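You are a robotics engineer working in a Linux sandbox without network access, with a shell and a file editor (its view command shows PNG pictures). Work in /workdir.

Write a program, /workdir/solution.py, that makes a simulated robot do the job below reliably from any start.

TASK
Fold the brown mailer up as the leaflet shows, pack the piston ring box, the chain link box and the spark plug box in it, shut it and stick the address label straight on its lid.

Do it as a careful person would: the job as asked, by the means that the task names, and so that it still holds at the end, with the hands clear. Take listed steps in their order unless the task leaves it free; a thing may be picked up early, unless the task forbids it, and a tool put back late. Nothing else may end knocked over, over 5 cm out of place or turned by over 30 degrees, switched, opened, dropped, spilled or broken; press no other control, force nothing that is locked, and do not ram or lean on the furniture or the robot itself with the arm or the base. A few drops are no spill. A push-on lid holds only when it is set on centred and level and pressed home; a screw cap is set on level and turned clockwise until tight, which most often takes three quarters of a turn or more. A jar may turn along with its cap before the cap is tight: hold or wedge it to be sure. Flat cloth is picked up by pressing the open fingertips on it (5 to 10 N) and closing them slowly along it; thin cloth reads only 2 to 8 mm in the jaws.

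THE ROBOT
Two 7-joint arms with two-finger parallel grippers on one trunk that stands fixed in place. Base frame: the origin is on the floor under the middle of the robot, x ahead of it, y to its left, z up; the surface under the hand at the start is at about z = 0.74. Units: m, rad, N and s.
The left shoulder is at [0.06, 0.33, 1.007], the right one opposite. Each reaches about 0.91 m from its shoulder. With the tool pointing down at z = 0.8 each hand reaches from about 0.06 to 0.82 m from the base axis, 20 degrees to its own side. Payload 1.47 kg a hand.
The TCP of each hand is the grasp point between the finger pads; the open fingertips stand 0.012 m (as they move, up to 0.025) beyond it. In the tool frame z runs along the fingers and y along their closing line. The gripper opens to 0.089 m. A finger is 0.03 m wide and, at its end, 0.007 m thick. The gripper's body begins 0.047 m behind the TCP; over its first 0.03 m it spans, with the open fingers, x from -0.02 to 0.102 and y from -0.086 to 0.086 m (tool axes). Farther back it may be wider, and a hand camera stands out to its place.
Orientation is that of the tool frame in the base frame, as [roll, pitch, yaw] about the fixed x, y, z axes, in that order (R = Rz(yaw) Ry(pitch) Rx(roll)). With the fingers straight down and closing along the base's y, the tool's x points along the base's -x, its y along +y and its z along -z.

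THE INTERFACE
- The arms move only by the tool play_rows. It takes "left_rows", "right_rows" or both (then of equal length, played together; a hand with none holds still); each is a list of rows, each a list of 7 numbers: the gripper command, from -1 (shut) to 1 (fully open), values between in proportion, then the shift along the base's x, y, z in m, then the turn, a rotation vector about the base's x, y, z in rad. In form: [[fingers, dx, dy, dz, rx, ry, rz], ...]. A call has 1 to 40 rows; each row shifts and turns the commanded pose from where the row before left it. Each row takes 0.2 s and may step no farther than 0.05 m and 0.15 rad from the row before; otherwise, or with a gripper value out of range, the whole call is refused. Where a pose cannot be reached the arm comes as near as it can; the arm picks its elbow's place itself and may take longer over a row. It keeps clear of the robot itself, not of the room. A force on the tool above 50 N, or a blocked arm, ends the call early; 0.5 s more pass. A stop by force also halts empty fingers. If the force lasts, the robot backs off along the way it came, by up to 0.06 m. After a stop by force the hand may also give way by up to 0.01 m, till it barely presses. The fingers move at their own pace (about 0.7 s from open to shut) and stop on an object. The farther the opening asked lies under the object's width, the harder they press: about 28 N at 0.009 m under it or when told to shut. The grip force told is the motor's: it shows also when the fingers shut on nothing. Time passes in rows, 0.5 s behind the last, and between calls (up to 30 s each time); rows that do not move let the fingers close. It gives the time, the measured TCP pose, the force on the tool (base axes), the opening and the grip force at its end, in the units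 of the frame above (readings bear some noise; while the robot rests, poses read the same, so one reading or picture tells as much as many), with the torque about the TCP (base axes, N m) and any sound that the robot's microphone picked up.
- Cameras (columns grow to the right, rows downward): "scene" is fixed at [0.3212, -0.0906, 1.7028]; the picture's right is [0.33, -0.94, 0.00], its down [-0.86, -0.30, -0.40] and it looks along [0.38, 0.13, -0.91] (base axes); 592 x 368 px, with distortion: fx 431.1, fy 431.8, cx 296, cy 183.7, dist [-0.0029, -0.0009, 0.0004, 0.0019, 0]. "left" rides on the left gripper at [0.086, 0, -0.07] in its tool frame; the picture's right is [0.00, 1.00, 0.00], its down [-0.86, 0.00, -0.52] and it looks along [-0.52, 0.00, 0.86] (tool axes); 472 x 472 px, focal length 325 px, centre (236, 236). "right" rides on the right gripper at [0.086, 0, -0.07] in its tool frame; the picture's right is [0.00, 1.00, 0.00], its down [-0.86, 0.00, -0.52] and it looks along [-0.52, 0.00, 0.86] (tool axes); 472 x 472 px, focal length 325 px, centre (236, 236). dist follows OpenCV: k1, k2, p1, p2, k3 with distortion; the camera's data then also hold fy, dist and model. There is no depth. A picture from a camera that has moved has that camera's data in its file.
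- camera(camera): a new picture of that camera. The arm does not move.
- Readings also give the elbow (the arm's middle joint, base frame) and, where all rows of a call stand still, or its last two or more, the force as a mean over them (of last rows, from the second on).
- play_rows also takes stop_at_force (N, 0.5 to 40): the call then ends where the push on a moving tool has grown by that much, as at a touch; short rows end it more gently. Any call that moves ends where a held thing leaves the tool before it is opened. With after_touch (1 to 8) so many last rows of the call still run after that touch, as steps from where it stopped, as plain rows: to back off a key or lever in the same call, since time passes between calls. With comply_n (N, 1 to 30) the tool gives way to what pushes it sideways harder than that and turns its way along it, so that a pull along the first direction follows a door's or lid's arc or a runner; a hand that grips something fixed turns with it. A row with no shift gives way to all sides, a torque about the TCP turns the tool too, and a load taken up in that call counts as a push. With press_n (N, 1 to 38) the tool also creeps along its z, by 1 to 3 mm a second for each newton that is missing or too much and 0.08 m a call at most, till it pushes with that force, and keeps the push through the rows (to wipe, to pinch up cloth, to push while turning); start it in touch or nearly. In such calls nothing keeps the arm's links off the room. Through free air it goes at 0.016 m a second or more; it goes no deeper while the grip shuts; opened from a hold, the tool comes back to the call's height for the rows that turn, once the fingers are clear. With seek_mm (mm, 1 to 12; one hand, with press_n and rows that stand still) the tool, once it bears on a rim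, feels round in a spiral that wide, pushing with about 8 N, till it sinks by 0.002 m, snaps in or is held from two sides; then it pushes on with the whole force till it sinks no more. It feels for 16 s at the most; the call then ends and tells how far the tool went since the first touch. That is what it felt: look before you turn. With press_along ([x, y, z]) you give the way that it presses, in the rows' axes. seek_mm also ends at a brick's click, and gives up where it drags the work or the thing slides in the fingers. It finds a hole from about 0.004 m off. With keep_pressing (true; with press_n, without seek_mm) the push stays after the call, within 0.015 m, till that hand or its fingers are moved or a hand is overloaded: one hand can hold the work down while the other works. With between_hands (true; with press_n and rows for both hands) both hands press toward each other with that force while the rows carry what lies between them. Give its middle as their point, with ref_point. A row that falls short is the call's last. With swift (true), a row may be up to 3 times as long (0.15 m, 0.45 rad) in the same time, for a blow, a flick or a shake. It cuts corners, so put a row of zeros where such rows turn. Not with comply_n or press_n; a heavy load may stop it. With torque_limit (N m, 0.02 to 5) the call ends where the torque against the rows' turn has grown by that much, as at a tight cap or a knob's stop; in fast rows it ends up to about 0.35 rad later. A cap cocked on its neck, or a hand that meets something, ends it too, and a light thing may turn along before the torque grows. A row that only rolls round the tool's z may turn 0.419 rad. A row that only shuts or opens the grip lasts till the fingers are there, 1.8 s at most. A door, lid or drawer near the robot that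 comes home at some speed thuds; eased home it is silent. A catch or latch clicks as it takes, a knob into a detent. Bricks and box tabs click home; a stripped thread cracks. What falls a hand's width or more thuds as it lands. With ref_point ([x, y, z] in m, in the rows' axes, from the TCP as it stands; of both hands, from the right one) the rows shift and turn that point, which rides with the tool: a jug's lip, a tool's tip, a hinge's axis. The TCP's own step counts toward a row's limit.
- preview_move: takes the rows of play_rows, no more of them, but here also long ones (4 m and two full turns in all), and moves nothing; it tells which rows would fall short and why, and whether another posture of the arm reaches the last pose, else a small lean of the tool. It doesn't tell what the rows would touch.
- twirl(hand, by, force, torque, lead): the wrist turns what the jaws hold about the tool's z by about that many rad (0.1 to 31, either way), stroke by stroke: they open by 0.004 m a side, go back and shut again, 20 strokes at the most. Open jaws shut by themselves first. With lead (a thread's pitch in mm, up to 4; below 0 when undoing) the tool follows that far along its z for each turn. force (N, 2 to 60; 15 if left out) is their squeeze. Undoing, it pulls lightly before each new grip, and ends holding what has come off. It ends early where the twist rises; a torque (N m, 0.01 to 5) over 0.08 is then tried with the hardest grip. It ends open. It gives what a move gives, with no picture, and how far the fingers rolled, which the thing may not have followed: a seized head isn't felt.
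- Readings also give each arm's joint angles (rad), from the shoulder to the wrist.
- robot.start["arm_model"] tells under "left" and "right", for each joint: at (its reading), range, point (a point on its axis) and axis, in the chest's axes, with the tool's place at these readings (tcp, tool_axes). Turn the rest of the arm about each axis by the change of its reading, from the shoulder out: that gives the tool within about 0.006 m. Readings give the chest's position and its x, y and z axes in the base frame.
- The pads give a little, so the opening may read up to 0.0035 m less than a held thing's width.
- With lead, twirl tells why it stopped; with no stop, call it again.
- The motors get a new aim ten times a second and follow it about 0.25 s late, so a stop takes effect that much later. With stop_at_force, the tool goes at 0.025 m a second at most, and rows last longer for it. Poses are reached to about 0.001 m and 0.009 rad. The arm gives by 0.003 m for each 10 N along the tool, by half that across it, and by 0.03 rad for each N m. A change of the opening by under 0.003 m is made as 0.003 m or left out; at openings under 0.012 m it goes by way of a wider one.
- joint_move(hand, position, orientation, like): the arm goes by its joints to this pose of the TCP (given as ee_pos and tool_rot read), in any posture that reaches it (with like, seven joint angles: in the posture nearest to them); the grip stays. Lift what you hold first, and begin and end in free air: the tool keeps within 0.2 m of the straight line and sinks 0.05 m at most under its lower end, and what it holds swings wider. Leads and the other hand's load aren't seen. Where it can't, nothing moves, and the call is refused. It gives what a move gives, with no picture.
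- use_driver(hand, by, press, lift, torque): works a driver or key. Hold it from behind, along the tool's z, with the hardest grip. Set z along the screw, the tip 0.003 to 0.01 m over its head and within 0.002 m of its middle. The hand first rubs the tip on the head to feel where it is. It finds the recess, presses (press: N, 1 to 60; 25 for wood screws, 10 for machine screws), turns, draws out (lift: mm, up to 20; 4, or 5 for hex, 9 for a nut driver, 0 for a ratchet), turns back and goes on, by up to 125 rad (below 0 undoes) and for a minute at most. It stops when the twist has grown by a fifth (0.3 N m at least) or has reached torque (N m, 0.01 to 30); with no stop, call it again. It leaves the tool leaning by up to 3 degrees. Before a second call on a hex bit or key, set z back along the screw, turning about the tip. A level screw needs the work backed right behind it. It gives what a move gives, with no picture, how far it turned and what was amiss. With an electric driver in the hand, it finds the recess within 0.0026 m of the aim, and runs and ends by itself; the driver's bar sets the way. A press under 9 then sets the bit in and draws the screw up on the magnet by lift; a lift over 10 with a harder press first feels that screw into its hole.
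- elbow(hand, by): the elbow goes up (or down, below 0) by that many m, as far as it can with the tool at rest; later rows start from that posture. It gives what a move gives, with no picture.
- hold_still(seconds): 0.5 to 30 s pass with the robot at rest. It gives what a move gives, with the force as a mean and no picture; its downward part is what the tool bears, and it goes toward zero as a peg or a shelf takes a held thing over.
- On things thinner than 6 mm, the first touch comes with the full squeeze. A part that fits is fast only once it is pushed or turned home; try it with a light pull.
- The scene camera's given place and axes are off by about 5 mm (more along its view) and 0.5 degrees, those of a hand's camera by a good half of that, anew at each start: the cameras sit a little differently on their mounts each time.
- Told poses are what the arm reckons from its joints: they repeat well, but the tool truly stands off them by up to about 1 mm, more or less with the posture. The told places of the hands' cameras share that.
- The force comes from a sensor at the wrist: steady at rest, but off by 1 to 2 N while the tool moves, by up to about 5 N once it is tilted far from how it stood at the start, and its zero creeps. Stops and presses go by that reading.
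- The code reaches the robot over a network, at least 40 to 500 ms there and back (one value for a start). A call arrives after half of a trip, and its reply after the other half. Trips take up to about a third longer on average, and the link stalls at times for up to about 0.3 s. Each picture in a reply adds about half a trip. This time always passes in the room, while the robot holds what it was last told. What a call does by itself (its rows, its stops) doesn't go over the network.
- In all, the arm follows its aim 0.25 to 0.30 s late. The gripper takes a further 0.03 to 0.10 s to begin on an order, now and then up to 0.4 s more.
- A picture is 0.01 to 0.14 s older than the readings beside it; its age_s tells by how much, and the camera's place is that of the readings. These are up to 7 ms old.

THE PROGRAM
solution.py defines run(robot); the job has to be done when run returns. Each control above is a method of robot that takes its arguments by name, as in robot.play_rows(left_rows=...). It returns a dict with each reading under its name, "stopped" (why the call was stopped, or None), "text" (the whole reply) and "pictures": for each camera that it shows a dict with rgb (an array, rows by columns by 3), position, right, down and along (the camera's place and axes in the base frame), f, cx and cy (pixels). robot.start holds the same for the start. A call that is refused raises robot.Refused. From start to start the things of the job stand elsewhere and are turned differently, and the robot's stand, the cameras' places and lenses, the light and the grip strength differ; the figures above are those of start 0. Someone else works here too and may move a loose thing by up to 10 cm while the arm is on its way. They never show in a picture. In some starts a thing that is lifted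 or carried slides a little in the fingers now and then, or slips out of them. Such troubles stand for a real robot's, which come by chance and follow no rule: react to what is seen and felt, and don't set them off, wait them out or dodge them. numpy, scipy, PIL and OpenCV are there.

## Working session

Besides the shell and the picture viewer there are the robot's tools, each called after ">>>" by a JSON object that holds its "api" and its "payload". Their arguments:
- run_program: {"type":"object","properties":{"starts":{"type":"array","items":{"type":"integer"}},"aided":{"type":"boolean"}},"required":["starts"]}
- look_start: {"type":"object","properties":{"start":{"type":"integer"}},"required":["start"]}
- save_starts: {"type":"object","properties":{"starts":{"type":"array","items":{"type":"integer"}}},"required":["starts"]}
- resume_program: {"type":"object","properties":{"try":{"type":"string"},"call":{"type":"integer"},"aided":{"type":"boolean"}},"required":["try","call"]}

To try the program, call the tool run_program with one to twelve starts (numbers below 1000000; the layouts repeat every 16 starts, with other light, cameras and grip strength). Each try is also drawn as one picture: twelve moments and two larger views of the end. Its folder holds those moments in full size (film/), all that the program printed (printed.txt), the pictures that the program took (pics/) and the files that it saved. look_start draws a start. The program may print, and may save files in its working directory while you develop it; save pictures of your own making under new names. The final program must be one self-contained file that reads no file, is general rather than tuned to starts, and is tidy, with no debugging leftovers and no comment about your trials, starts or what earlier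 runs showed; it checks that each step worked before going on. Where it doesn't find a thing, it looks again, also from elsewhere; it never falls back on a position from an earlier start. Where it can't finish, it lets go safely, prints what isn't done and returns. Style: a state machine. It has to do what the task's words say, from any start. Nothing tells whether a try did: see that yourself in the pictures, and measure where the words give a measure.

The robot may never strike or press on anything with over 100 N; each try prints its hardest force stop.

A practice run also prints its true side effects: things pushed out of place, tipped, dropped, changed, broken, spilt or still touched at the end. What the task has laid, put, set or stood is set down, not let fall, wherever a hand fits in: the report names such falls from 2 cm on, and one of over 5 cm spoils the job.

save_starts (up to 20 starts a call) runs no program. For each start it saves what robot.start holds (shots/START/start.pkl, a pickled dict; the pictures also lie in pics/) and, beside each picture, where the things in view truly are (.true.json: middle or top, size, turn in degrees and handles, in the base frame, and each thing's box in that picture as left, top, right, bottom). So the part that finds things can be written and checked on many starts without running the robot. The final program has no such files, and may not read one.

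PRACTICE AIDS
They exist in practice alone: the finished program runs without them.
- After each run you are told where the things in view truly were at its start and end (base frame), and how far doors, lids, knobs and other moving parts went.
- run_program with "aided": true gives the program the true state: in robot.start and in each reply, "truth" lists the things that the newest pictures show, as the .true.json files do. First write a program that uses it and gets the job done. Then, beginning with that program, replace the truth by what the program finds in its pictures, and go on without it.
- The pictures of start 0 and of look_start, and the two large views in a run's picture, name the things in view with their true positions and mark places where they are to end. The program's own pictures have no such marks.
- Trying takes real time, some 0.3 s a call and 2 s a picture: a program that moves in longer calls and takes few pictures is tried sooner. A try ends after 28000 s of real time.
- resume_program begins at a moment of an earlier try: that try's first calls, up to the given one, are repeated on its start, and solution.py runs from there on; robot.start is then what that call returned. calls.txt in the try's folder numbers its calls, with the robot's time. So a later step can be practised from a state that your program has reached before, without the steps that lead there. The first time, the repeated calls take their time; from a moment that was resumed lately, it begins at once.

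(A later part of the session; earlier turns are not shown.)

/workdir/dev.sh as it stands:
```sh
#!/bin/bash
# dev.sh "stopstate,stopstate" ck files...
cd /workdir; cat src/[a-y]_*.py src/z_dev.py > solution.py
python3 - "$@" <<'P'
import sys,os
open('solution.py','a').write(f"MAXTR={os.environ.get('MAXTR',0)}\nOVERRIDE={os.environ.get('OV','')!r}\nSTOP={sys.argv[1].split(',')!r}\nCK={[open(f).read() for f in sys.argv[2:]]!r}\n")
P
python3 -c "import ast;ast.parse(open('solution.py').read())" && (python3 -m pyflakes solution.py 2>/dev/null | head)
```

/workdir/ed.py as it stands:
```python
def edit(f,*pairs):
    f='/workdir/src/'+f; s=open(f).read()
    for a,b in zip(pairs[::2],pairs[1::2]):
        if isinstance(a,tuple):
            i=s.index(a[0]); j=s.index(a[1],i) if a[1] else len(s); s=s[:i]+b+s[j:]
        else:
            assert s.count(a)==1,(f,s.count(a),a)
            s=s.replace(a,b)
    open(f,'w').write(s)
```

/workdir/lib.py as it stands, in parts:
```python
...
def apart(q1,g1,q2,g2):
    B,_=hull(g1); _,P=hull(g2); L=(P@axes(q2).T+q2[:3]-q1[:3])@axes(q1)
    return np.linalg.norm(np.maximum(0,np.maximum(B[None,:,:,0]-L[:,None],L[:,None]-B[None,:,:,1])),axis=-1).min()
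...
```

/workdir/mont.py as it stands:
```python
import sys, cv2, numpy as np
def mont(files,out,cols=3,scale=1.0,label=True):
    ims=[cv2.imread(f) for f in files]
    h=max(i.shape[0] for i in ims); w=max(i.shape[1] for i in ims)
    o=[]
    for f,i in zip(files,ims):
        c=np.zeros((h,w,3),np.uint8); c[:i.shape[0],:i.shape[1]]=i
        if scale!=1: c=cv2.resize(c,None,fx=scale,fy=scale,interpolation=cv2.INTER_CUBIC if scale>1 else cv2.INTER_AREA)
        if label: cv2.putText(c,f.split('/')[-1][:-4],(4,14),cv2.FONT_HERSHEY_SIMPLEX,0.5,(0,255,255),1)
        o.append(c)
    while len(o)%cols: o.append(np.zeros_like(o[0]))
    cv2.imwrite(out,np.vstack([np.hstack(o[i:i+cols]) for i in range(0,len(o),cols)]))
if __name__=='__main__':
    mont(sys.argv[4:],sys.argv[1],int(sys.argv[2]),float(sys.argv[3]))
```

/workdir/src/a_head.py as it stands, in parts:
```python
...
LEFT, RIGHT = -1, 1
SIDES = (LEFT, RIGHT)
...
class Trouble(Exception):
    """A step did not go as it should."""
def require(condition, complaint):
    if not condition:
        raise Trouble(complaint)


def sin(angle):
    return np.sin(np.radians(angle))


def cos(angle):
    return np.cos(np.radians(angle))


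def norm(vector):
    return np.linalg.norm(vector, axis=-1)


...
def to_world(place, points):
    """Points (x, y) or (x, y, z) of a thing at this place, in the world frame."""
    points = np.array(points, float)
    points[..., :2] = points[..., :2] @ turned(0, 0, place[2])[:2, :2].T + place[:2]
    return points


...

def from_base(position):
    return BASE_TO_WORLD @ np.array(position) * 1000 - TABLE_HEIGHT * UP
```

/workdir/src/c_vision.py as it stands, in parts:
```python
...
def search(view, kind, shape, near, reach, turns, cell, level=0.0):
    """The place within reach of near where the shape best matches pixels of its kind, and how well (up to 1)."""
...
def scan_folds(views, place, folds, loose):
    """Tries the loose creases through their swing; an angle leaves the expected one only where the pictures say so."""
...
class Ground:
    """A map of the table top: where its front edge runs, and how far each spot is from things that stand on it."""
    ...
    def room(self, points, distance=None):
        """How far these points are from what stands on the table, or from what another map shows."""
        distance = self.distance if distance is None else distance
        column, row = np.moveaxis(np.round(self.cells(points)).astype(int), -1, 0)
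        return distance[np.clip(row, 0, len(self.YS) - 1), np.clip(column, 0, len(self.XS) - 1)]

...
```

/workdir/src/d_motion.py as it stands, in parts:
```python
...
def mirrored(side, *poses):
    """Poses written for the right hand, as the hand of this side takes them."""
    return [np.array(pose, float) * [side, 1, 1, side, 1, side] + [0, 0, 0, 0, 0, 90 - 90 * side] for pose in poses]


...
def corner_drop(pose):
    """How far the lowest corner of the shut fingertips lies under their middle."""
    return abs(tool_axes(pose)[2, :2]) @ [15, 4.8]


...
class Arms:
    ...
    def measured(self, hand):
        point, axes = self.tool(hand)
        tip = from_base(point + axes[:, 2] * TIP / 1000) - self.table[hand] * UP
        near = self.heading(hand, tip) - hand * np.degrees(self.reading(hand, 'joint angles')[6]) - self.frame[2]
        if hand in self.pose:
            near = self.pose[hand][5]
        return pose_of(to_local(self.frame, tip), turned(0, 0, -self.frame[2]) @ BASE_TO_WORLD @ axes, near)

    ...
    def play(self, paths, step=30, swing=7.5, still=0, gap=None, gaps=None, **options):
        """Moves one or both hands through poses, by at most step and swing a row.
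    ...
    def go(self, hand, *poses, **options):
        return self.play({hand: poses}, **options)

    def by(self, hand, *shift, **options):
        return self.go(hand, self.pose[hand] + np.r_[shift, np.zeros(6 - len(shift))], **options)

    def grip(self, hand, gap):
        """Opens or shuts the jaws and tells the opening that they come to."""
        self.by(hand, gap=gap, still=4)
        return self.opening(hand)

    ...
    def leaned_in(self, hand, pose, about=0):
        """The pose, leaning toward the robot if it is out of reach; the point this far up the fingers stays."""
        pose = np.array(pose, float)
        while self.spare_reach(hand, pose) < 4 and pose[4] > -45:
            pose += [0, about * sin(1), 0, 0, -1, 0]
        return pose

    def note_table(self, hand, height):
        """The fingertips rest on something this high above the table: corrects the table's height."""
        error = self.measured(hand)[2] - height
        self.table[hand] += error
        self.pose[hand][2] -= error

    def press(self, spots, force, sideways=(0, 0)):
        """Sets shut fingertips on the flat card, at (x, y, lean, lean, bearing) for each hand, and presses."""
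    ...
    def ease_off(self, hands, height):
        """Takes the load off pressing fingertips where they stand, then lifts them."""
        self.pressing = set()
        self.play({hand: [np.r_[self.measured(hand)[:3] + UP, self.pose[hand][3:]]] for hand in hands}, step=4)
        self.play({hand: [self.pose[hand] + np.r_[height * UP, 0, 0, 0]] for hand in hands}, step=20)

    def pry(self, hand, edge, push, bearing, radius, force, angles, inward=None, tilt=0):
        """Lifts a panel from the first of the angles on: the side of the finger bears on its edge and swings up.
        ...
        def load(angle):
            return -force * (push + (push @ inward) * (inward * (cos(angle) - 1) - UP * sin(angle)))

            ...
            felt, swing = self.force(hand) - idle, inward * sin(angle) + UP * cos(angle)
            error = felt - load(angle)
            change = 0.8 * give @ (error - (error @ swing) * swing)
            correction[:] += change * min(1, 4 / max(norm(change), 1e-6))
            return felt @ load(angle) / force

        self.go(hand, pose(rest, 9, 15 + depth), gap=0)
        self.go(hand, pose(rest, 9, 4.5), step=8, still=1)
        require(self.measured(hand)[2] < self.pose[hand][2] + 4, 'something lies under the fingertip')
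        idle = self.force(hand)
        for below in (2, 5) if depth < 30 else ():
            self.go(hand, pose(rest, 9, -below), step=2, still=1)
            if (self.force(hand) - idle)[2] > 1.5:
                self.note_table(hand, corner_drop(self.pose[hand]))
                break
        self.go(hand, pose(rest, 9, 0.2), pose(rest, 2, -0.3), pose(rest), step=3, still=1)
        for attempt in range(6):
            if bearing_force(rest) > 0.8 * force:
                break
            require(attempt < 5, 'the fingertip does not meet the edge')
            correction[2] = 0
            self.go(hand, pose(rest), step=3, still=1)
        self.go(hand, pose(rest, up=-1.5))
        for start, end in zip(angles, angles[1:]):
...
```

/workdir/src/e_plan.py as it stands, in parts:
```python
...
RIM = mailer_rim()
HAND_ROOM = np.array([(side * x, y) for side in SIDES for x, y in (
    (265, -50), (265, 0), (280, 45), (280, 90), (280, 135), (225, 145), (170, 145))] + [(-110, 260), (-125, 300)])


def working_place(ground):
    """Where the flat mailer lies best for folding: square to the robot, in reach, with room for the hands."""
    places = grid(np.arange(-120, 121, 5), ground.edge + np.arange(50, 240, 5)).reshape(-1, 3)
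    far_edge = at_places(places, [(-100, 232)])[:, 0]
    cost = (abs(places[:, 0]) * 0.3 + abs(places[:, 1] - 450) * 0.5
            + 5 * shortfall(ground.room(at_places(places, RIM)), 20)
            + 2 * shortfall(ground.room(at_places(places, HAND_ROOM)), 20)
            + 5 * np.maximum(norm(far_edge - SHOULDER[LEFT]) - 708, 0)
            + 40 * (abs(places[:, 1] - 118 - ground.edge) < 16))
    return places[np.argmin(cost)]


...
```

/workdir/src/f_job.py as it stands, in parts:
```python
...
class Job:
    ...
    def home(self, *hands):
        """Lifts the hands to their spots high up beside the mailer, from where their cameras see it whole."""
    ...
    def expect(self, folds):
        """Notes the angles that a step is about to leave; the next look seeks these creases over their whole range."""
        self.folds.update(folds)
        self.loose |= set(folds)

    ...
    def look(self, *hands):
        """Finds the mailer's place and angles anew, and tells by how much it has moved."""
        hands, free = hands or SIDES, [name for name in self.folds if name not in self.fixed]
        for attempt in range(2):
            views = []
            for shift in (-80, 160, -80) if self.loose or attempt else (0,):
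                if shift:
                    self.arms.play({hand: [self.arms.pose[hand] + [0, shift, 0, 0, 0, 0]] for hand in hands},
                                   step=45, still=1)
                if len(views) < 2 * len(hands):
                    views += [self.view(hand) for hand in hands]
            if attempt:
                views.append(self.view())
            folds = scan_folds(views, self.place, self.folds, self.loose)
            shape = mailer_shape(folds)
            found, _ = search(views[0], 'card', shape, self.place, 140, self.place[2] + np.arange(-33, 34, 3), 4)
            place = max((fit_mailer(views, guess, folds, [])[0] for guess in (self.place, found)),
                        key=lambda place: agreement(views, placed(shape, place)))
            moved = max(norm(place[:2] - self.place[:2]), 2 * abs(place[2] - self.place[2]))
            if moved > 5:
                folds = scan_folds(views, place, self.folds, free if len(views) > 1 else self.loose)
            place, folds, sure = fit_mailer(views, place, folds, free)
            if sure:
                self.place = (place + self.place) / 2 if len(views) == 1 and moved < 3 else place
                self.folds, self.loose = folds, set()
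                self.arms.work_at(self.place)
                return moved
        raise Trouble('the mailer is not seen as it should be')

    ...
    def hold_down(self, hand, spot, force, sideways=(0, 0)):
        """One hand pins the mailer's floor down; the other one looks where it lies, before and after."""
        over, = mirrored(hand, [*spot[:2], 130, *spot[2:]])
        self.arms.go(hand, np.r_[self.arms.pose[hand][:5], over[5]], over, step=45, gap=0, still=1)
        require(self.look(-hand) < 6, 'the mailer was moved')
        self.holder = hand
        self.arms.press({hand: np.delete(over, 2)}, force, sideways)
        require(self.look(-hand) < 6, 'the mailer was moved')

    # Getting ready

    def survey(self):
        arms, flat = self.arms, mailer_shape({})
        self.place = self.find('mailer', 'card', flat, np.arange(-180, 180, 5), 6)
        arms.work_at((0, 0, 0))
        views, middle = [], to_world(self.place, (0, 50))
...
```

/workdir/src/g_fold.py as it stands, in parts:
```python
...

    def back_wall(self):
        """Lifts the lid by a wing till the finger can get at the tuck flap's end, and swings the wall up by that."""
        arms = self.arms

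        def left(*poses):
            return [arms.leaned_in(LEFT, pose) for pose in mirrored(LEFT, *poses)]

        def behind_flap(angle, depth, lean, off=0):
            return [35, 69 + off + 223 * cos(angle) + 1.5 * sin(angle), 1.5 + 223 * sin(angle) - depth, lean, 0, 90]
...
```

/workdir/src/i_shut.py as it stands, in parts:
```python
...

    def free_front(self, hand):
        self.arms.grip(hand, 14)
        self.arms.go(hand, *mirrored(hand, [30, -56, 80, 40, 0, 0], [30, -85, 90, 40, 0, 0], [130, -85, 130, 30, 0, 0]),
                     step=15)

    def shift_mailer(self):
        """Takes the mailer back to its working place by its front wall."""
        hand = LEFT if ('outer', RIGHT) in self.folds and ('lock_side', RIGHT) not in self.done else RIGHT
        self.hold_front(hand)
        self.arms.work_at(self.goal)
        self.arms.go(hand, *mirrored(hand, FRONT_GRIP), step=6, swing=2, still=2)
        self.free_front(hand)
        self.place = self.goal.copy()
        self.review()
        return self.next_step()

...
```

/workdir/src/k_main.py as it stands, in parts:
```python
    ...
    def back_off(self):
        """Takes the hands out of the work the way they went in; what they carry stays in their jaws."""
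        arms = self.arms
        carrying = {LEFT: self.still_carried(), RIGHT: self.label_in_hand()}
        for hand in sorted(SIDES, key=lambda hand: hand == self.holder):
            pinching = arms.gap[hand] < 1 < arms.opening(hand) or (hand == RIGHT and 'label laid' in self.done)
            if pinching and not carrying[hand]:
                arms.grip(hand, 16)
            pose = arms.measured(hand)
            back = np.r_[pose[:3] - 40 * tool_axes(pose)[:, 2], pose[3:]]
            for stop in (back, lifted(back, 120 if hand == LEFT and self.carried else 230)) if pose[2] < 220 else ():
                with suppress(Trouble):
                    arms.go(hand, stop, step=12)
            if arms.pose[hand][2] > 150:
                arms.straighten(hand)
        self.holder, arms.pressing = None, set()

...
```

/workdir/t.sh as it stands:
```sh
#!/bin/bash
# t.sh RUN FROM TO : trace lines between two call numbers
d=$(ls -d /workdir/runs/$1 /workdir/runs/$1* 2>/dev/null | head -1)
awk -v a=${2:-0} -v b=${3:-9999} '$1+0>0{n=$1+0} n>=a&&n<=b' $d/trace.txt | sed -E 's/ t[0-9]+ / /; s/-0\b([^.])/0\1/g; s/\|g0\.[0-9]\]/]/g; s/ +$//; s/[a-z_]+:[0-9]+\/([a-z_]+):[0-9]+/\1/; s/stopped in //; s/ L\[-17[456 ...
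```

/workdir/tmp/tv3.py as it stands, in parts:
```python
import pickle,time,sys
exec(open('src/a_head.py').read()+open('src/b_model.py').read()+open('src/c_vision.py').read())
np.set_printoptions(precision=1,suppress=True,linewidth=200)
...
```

```bash
cd /workdir; ls runs/102_start18/ | head -30; ls runs/102_start18/pics | sed -n 1,200p | grep -v json | tr '\n' ' ' | cut -c1-1500; ls runs/102_start18/film
```

```text
calls.txt
ck_0031_clear_table.b64
ck_0043_clear_table.b64
ck_0055_clear_table.b64
ck_0076_clear_table.b64
ck_0076_square_up.b64
ck_0117_front_wall.b64
ck_0152_back_wall.b64
ck_0180_recover.b64
ck_0201_back_wall.b64
ck_0211_recover.b64
ck_0229_back_wall.b64
ck_0239_recover.b64
ck_0257_clear_table.b64
ck_0269_clear_table.b64
ck_0272_back_wall.b64
ck_0282_recover.b64
ck_0300_back_wall.b64
ck_0310_recover.b64
ck_0327_clear_table.b64
ck_0339_clear_table.b64
ck_0343_shift_mailer.b64
ck_0354_shift_mailer.b64
ck_0365_shift_mailer.b64
ck_0376_shift_mailer.b64
ck_0387_shift_mailer.b64
ck_0398_shift_mailer.b64
ck_0409_shift_mailer.b64
ck_0420_shift_mailer.b64
ck_0431_shift_mailer.b64
000_left.png 000_right.png 000_scene.png 003_scene.png 010_left.png 013_left.png 016_left.png 024_right.png 027_right.png 030_right.png 033_scene.png 035_scene.png 037_scene.png 039_scene.png 041_scene.png 044_left.png 060_left.png 075_left.png 083_left.png 085_left.png 102_left.png 103_right.png 118_left.png 119_right.png 126_left.png 127_right.png 136_left.png 137_right.png 142_left.png 143_right.png 146_right.png 153_right.png 178_left.png 179_right.png 181_left.png 182_right.png 187_left.png 193_left.png 207_left.png 210_left.png 222_scene.png 224_scene.png 226_scene.png 231_left.png 232_right.png 234_left.png 235_right.png 240_left.png 247_left.png 253_scene.png 255_scene.png 257_scene.png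 261_left.png 262_right.png 264_left.png 265_right.png 270_left.png 277_left.png 283_scene.png 285_scene.png 287_scene.png 291_left.png 292_right.png 294_left.png 295_right.png 298_left.png 311_left.png 312_right.png 316_left.png 323_left.png 328_scene.png 330_scene.png 332_scene.png 336_left.png 337_right.png 339_left.png 340_right.png 344_left.png 352_left.png 357_scene.png 359_scene.png 361_scene.png 364_left.png 365_right.png 367_left.png 368_right.png 371_left.png 385_left.png 386_right.png 391_left.png 396_left.png 397_right.png 403_left.png 408_left.png 409_right.png 414_left.png 420_left.png 421_right.png 426_left.png 431_left.png 
00_0s.png
01_46s.png
02_76s.png
03_149s.png
04_249s.png
05_381s.png
06_435s.png
07_485s.png
08_570s.png
09_622s.png
10_731s.png
11_875s.png
```

```bash
cd /workdir; W=150 ./t.sh 102_start18 339 366 | cut -c1-150; ls shots | head -3; ls shots/2 shots/2/pics 2>/dev/null | head -20; python3 - <<'P'
import json,glob
for f in glob.glob('/workdir/shots/2/pics/*.true.json'):
    d=json.load(open(f)); d=d if isinstance(d,list) else list(d.values())[0]
    print(f,[ (t['name'],t['centre'],t.get('size'),t.get('yaw')) for t in d if 'mailer ' not in t['name'] or 'leaflet' in t['name']][:14])
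P
python3 mont.py tmp/m.png 2 1 runs/102_start18/film/05_381s.png runs/102_start18/pics/210_left.png
```

```text
339 park L[-230 294 95|0 0 -1|g25.1] R[164 412 250|0 0 -1] M -10 397 1 8
goal [-25. 420.   0.] edge 245.0 -0.1 -0.2 -270 590 -90 -261 509 10 -230 295 -45
STATE clear_table 339 1
340 home M 0 0 0 8
341 swing_to M 0 0 0 8  joint_move J 0.4 -0.3 0.0 2.2 0.0 1.2 2.0
  LOOK () err 0.3 -0.6 -0.1 FR=86/78 Lfr=-9/-16 Rfr=-18/-16 BA=2/9 LI=-2/-2 TU=0/0 Lba=0/0 Rba=0/0 cpu1.1
goal [-25. 420.   0.] edge 245.0 -0.1 -0.2 -270 590 -90 -261 509 10 -230 295 -45
STATE shift_mailer 343 1
344 hold_fron R[70 -59 110|-1 -1 0|g43.7] M 0 1 0 8
345 hold_fron R[36 -59 56|-1 0 -1|g43.7] M 0 1 0 8
346 hold_fron R[30 -54 46|-1 0 -1|g19.5] M 0 1 0 8
347 grip R[30 -54 46|-1 -1 0|g2.8/24] M 1 0 0 8 FR=82
  LOOK (-1,) err -0.2 -0.4 -0.4 FR=87/82 Lfr=-18/-16 Rfr=-18/-16 BA=1/10 LI=-2/-2 TU=0/0 Lba=-1/0 Rba=0/0 cpu0.8
349 shift_mai:1537 L[-160 -15 250|0 0 -1|g25.1] R[30 -54 46|-1 0 0|g2.8/23] M 0 -1 0 8
350 grip L[-160 -15 250|0 0 -1|g25.1] R[30 -54 46|-1 0 0|g13.9] M 0 -1 0 9
351 free_fron L[-160 -15 250|0 0 0|g25.1] R[131 -84 130|0 -1 -1|g13.9] M 2 -23 -3 9 FR=80
352 home M 2 -23 -3 9
  LOOK () err 0.8 0.5 -0.0 FR=86/80 Lfr=-19/-16 Rfr=-19/-16 BA=1/10 LI=-2/-2 TU=0/0 Lba=-1/0 Rba=0/0 cpu1.8
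STATE shift_mailer 354 1
355 hold_fron L[-180 23 250|0 0 -1|g25.1] R[70 -59 110|0 0 0|g44.0] M -1 -1 0 9
356 hold_fron L[-180 23 250|0 0 0|g25.1] R[36 -59 56|0 0 0|g44.0] M -1 -1 0 9
357 hold_fron L[-180 23 250|0 0 0|g25.1] R[30 -54 46|0 0 -1|g20.1] M -1 -1 0 9
358 grip L[-180 23 250|0 0 0|g25.1] R[30 -54 46|-1 0 0|g3.1/23] M 0 -1 0 9
  LOOK (-1,) err -0.0 0.6 -0.3 FR=87/81 Lfr=-19/-16 Rfr=-19/-16 BA=1/10 LI=-1/-2 TU=0/0 Lba=-2/0 Rba=0/0 cpu0.7
360 shift_mai:1537 R[30 -54 46|0 0 -1|g2.8/23] M 0 -1 0 9
361 grip R[30 -54 46|0 0 -1|g13.9] M 0 -1 0 9
362 free_fron R[130 -85 130|0 0 -1|g13.9] M 4 -24 -2 10
363 home M 4 -24 -2 10
  LOOK () err 0.5 0.1 0.0 FR=85/79 Lfr=-20/-16 Rfr=-19/-16 BA=1/10 LI=-1/-2 TU=0/0 Lba=-1/0 Rba=0/0 cpu1.7
STATE shift_mailer 365 1
366 hold_fron L[-181 27 250|0 0 -1|g25.1] R[70 -59 110|0 -1 0|g44.0] M 0 0 0 10
0
1
10
shots/2:
pics
start.pkl

shots/2/pics:
000_left.json
000_left.png
000_left.true.json
000_right.json
000_right.png
000_right.true.json
000_scene.json
000_scene.png
000_scene.true.jsonTraceback (most recent call last):
  File "<stdin>", line 4, in <module>
TypeError: 'float' object is not iterable
```

View /workdir/tmp/m.png

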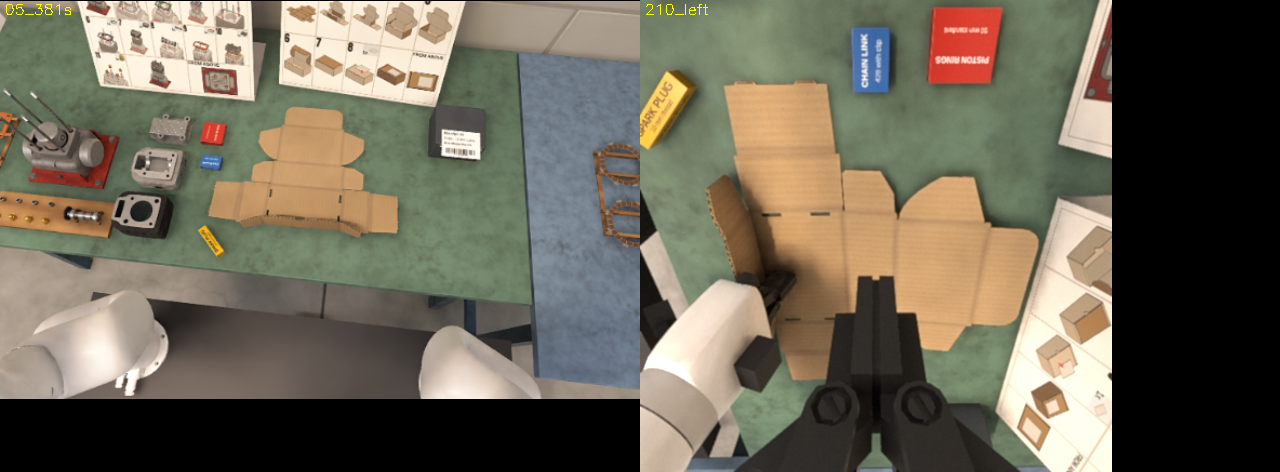

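```bash
cd /workdir; python3 - <<'P'
import json,glob,pickle,base64,zlib,numpy as np
d=json.load(open('shots/2/pics/000_scene.true.json')); print(type(d), list(d)[:8] if isinstance(d,dict) else '')
for s in range(16):
  out=[]
  for f in glob.glob(f'shots/{s}/pics/*.true.json'):
    d=json.load(open(f)); d=d if isinstance(d,list) else next(v for v in d.values() if isinstance(v,list) and v and isinstance(v[0],dict))
    out+=[{k:v for k,v in t.items() if k not in('box',)} for t in d if 'leaflet' in t['name']]
  print(s,str(out[:1])[:230])
P
```

```text
<class 'dict'> ['time_s', 'things']
0 []
1 []
2 []
3 []
4 []
5 []
6 []
7 []
8 []
9 []
10 []
11 []
12 []
13 []
14 []
15 []
```

```bash
cd /workdir; cat > /tmp/gr.py <<'P'
import glob,pickle,base64,zlib,numpy as np,re
exec(''.join(open(f).read() for f in sorted(glob.glob('/workdir/src/[a-y]_*.py'))))
G={}
for f in sorted(glob.glob('/workdir/runs/*_start*/ck_00*_clear_table.b64')):
    run,s=map(int,re.search(r'(\d+)_start(\d+)',f).groups())
    if run<90 or int(re.search(r'ck_(\d+)',f).group(1))>40: continue
    try: d=pickle.loads(zlib.decompress(base64.b64decode(open(f).read())))
    except Exception as e: continue
    g=Ground.__new__(Ground); vars(g).update(d['ground']); G[s%16]=(g,d)
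P
cat /tmp/gr.py - > /tmp/g1.py <<'P'
for s,(g,d) in sorted(G.items()):
    p=working_place(g); ys=np.arange(270,520,5)
    r=g.room(to_world(p,[(-35,y) for y in ys])); foot=ys[np.argmax(r<=0)] if (r<=0).any() else None
    print(s,'edge',g.edge,'goal',p[:2],'foot in mailer frame',foot,'world',None if foot is None else foot+p[1])
P
python3 /tmp/g1.py
```

```text
0 edge 450.0 goal [-10. 500.] foot in mailer frame 405 world 905.0
1 edge 350.0 goal [ 55. 405.] foot in mailer frame 415 world 820.0
2 edge 245.0 goal [-25. 420.] foot in mailer frame 300 world 720.0
3 edge 345.0 goal [ -5. 415.] foot in mailer frame 395 world 810.0
4 edge 350.0 goal [-45. 450.] foot in mailer frame 380 world 830.0
5 edge 345.0 goal [-35. 445.] foot in mailer frame None world None
6 edge 450.0 goal [-10. 500.] foot in mailer frame 410 world 910.0
7 edge 395.0 goal [  0. 450.] foot in mailer frame 420 world 870.0
8 edge 395.0 goal [  0. 450.] foot in mailer frame 430 world 880.0
9 edge 345.0 goal [  0. 440.] foot in mailer frame 375 world 815.0
10 edge 395.0 goal [  0. 450.] foot in mailer frame 420 world 870.0
11 edge 395.0 goal [  0. 450.] foot in mailer frame 405 world 855.0
12 edge 395.0 goal [  0. 450.] foot in mailer frame 430 world 880.0
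14 edge 350.0 goal [-80. 405.] foot in mailer frame 425 world 830.0
15 edge 450.0 goal [-10. 500.] foot in mailer frame 410 world 910.0
```

```bash
cd /workdir; cat > /tmp/e3.py <<'P'
import sys; sys.path.insert(0,'/workdir')
from ed import edit
edit('d_motion.py',
"""        require(self.measured(hand)[2] < self.pose[hand][2] + 4, 'something lies under the fingertip')
        idle""","""        idle""",
"""                self.note_table(hand, corner_drop(self.pose[hand]))
                break
""","""                height = corner_drop(self.pose[hand])
                require(self.measured(hand)[2] < height + 4, 'something lies under the fingertip')
                self.note_table(hand, height)
                break
""")
edit('e_plan.py',
("HAND_ROOM = ","def working_place"),
"""HAND_ROOM = np.array([(side * x, y) for side in SIDES for x, y in (
    (265, -50), (265, 0), (280, 45), (280, 90), (280, 135), (225, 145), (170, 145))]
    + [(-110, 260), (-125, 300), (-35, 315)])


""")
edit('a_head.py',
"""def from_base(position):""","""def apart(place, other):
    \"\"\"How far two places of the mailer lie apart; a degree counts as 2 mm.\"\"\"
    return max(norm(place[:2] - other[:2]), 2 * abs(place[2] - other[2]))


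def from_base(position):""")
edit('f_job.py',
"""            folds = scan_folds(views, self.place, self.folds, self.loose)
            shape""","""            folds = scan_folds(views, self.place, self.folds, free if attempt else self.loose)
            shape""",
"""            moved = max(norm(place[:2] - self.place[:2]), 2 * abs(place[2] - self.place[2]))
            if moved > 5:
""","""            if apart(place, self.place) > 5:
""",
"""            if sure:
                self.place = (place""","""            if sure:
                moved = apart(place, self.place)
                self.place = (place""",
"""        self.holder = hand
        self.arms.press({hand: np.delete(over, 2)}, force, sideways)
        require(self.look(-hand) < 6, 'the mailer was moved')
""","""        self.holder = hand
        for _ in range(2):
            self.arms.press({hand: np.delete(over, 2)}, force, sideways)
            moved = self.look(-hand)
            if moved < 6:
                return
            require(moved < 15, 'the mailer was moved')
            self.arms.ease_off([hand], 15)
        raise Trouble('the mailer does not lie still')
""")
edit('g_fold.py',
("    def back_wall(self):","        sweep = "),
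'''    def flap_end(self):
        """The angle and the distance at which the tuck flap's end stands from the back wall's crease."""
        angles = np.cumsum([self.folds.get(name, 0) for name in ('back', 'lid', 'tuck')])
        y, z = np.array([cos(angles), sin(angles)]) @ [63.2, 104.4, 56.1]
        return max(np.degrees(np.arctan2(z, y)), 0), np.hypot(y, z)

    def back_wall(self):
        """Lifts the lid by a wing till the finger can get at the tuck flap's end, and swings the wall up by that."""
        arms = self.arms

        def left(*poses):
            return [arms.leaned_in(LEFT, pose) for pose in mirrored(LEFT, *poses)]

        def behind_flap(angle, depth, lean, off=0):
            return [35, 69 + off + 223 * cos(angle) + 1.5 * sin(angle), 1.5 + 223 * sin(angle) - depth, lean, 0, 90]

        def behind_wall(radius, angle, lean=35):
            return [30, 54 + radius * cos(angle) + 1.5 * sin(angle) + 4.8 * cos(lean),
                    1.5 + radius * sin(angle) - 1.5 * cos(angle) - 4.8 * sin(lean), 0, lean, 0]

        def let_go_and_look(*shift):
            self.expect({'back': 10, 'lid': 0})
            arms.by(LEFT, *shift, step=10)
            self.home(LEFT)
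            self.look(LEFT)
            return 'back_wall'

        if self.holder is None:
            self.hold_down(RIGHT, (0, -20, 0, -18, 270), 24)
        angle, radius = self.flap_end()
        if angle < 7:
            self.expect({'back': 10, 'lid': 0})
            arms.go(LEFT, *left([150, 150, 150, 0, 0, 70], [103, 232, 70, 0, 0, 70]), step=45)
            arms.pry(LEFT, (-93, 210), (0.345, -0.939), 110, 157, 5.7, (angle, 20, 38, 56), (0, -1), -22)
            return let_go_and_look(-60, 10, 10)
        self.expect({'back': 88, 'lid': -30, 'tuck': 0, ('back ear', LEFT): -30, ('back ear', RIGHT): -30})
        arms.go(LEFT, *left([150, 200, 230, 10, 0, 90], behind_flap(angle, -40, 15, 15)), step=45)
        if angle >= 36:
            arms.go(LEFT, *left(behind_flap(angle, 40, 10, 15)), step=15)
        elif arms.pry(LEFT, (-35, 54 + radius), (0, -1), 90, radius, 4, np.linspace(angle, 42, 5), tilt=-13) < 42:
            self.expect({('back ear', side): 0 for side in SIDES})
            return let_go_and_look(0, 15, 40)
''')
edit('i_shut.py',
"""    def free_front(self, hand):
        self.arms.grip(hand, 14)
        self.arms.go(hand, *mirrored(hand, [30, -56, 80, 40, 0, 0], [30, -85, 90, 40, 0, 0], [130, -85, 130, 30, 0, 0]),
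                     step=15)
""","""    def free_front(self, hand, height=80):
        way = [30, -56, height, 40, 0, 0], [30, -85, height + 10, 40, 0, 0], [130, -85, 130, 30, 0, 0]
        self.arms.grip(hand, 14)
        self.arms.go(hand, *mirrored(hand, *way), step=15)
""",
"""        self.free_front(hand)
        self.place = self.goal.copy()""","""        self.free_front(hand, 110)
        self.place = self.goal.copy()""")
edit('k_main.py',
"""            pose = arms.measured(hand)
            back =""","""            if hand in arms.pressing:
                with suppress(Trouble):
                    arms.ease_off([hand], 10)
            pose = arms.measured(hand)
            back =""")
P
python3 /tmp/e3.py; python3 /tmp/g1.py; sed -n 28,80p src/g_fold.py; sed -n 30,56p src/k_main.py
```

```text
0 edge 450.0 goal [-10. 500.] foot in mailer frame 405 world 905.0
1 edge 350.0 goal [ 55. 405.] foot in mailer frame 415 world 820.0
2 edge 245.0 goal [  0. 385.] foot in mailer frame 340 world 725.0
3 edge 345.0 goal [ -5. 415.] foot in mailer frame 395 world 810.0
4 edge 350.0 goal [-45. 450.] foot in mailer frame 380 world 830.0
5 edge 345.0 goal [-35. 445.] foot in mailer frame None world None
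6 edge 450.0 goal [-10. 500.] foot in mailer frame 410 world 910.0
7 edge 395.0 goal [  0. 450.] foot in mailer frame 420 world 870.0
8 edge 395.0 goal [  0. 450.] foot in mailer frame 430 world 880.0
9 edge 345.0 goal [  0. 440.] foot in mailer frame 375 world 815.0
10 edge 395.0 goal [  0. 450.] foot in mailer frame 420 world 870.0
11 edge 395.0 goal [  0. 450.] foot in mailer frame 405 world 855.0
12 edge 395.0 goal [  0. 450.] foot in mailer frame 430 world 880.0
14 edge 350.0 goal [-80. 405.] foot in mailer frame 425 world 830.0
15 edge 450.0 goal [-10. 500.] foot in mailer frame 410 world 910.0
        """The angle and the distance at which the tuck flap's end stands from the back wall's crease."""
        angles = np.cumsum([self.folds.get(name, 0) for name in ('back', 'lid', 'tuck')])
        y, z = np.array([cos(angles), sin(angles)]) @ [63.2, 104.4, 56.1]
        return max(np.degrees(np.arctan2(z, y)), 0), np.hypot(y, z)

    def back_wall(self):
        """Lifts the lid by a wing till the finger can get at the tuck flap's end, and swings the wall up by that."""
        arms = self.arms

        def left(*poses):
            return [arms.leaned_in(LEFT, pose) for pose in mirrored(LEFT, *poses)]

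        def behind_flap(angle, depth, lean, off=0):
            return [35, 69 + off + 223 * cos(angle) + 1.5 * sin(angle), 1.5 + 223 * sin(angle) - depth, lean, 0, 90]

        def behind_wall(radius, angle, lean=35):
            return [30, 54 + radius * cos(angle) + 1.5 * sin(angle) + 4.8 * cos(lean),
                    1.5 + radius * sin(angle) - 1.5 * cos(angle) - 4.8 * sin(lean), 0, lean, 0]

        def let_go_and_look(*shift):
            self.expect({'back': 10, 'lid': 0})
            arms.by(LEFT, *shift, step=10)
            self.home(LEFT)
            self.look(LEFT)
            return 'back_wall'

        if self.holder is None:
            self.hold_down(RIGHT, (0, -20, 0, -18, 270), 24)
        angle, radius = self.flap_end()
        if angle < 7:
            self.expect({'back': 10, 'lid': 0})
            arms.go(LEFT, *left([150, 150, 150, 0, 0, 70], [103, 232, 70, 0, 0, 70]), step=45)
            arms.pry(LEFT, (-93, 210), (0.345, -0.939), 110, 157, 5.7, (angle, 20, 38, 56), (0, -1), -22)
            return let_go_and_look(-60, 10, 10)
        self.expect({'back': 88, 'lid': -30, 'tuck': 0, ('back ear', LEFT): -30, ('back ear', RIGHT): -30})
        arms.go(LEFT, *left([150, 200, 230, 10, 0, 90], behind_flap(angle, -40, 15, 15)), step=45)
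        if angle >= 36:
            arms.go(LEFT, *left(behind_flap(angle, 40, 10, 15)), step=15)
        elif arms.pry(LEFT, (-35, 54 + radius), (0, -1), 90, radius, 4, np.linspace(angle, 42, 5), tilt=-13) < 42:
            self.expect({('back ear', side): 0 for side in SIDES})
            return let_go_and_look(0, 15, 40)
        sweep = [behind_flap(*stop) for stop in ((55, 50, 5), (70, 60, 0), (88, 62, 0)) if stop[0] > angle]
        arms.go(LEFT, *left(*sweep, [30, 50, 130, 0, 15, 70], [30, 52, 85, 0, 30, 30], behind_wall(52, 97)), step=14)
        for angles in ((107, 117, 127, 137, 143, 146), (149,), (152,)):
            arms.track(LEFT, *left(*[behind_wall(52, angle) for angle in angles]))
            arms.wait(4)
        release = [behind_wall(*stop) for stop in ((52, 135), (52, 110), (50, 90, 40), (50, 70, 45))]
        arms.go(LEFT, *left(*release), step=6)
        arms.go(LEFT, *left([150, 130, 90, 20, 40, 0], [200, 100, 130, 10, 10, 0]), step=15)
        self.review()
        require(self.folds['back'] > 75, 'the back wall does not stand')
        self.done.add('back_wall')
        return self.next_step()
        return 'crease_flap'

    def label_in_hand(self):
        return 'label taken' in self.done and 'label laid' not in self.done

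    def back_off(self):
        """Takes the hands out of the work the way they went in; what they carry stays in their jaws."""
        arms = self.arms
        carrying = {LEFT: self.still_carried(), RIGHT: self.label_in_hand()}
        for hand in sorted(SIDES, key=lambda hand: hand == self.holder):
            pinching = arms.gap[hand] < 1 < arms.opening(hand) or (hand == RIGHT and 'label laid' in self.done)
            if pinching and not carrying[hand]:
                arms.grip(hand, 16)
            if hand in arms.pressing:
                with suppress(Trouble):
                    arms.ease_off([hand], 10)
            pose = arms.measured(hand)
            back = np.r_[pose[:3] - 40 * tool_axes(pose)[:, 2], pose[3:]]
            for stop in (back, lifted(back, 120 if hand == LEFT and self.carried else 230)) if pose[2] < 220 else ():
                with suppress(Trouble):
                    arms.go(hand, stop, step=12)
            if arms.pose[hand][2] > 150:
                arms.straighten(hand)
        self.holder, arms.pressing = None, set()

    def unload(self):
        arms = self.arms
```

```bash
cd /workdir; cat > /tmp/e4.py <<'P'
import sys; sys.path.insert(0,'/workdir')
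from ed import edit
edit('d_motion.py',"""        self.pressing = set()
        self.play({hand: [np.r_[self.measured""","""        self.pressing -= set(hands)
        self.play({hand: [np.r_[self.measured""")
edit('g_fold.py',"""            self.expect({'back': 10, 'lid': 0})
            arms.by(LEFT, *shift""","""            arms.by(LEFT, *shift""",
"""            self.expect({('back ear', side): 0 for side in SIDES})
""","""            self.expect({'back': 15, 'lid': 0, ('back ear', LEFT): 0, ('back ear', RIGHT): 0})
""")
P
python3 /tmp/e4.py
OV='global _p,mode
_p=Arms.pry
mode=which({.335:0,.493:1,.48:2})
def pry(s,hand,edge,*a,**k):
    r=_p(s,hand,edge,*a,**k)
    if k.get("tilt")==-13 and not hasattr(Arms,"hit"):
        Arms.hit=1
        if mode==1: raise Trouble("dev")
        if mode==2: return 30
    return r
Arms.pry=pry' MAXTR=6 ./dev.sh none
```

```text
(no output)
```

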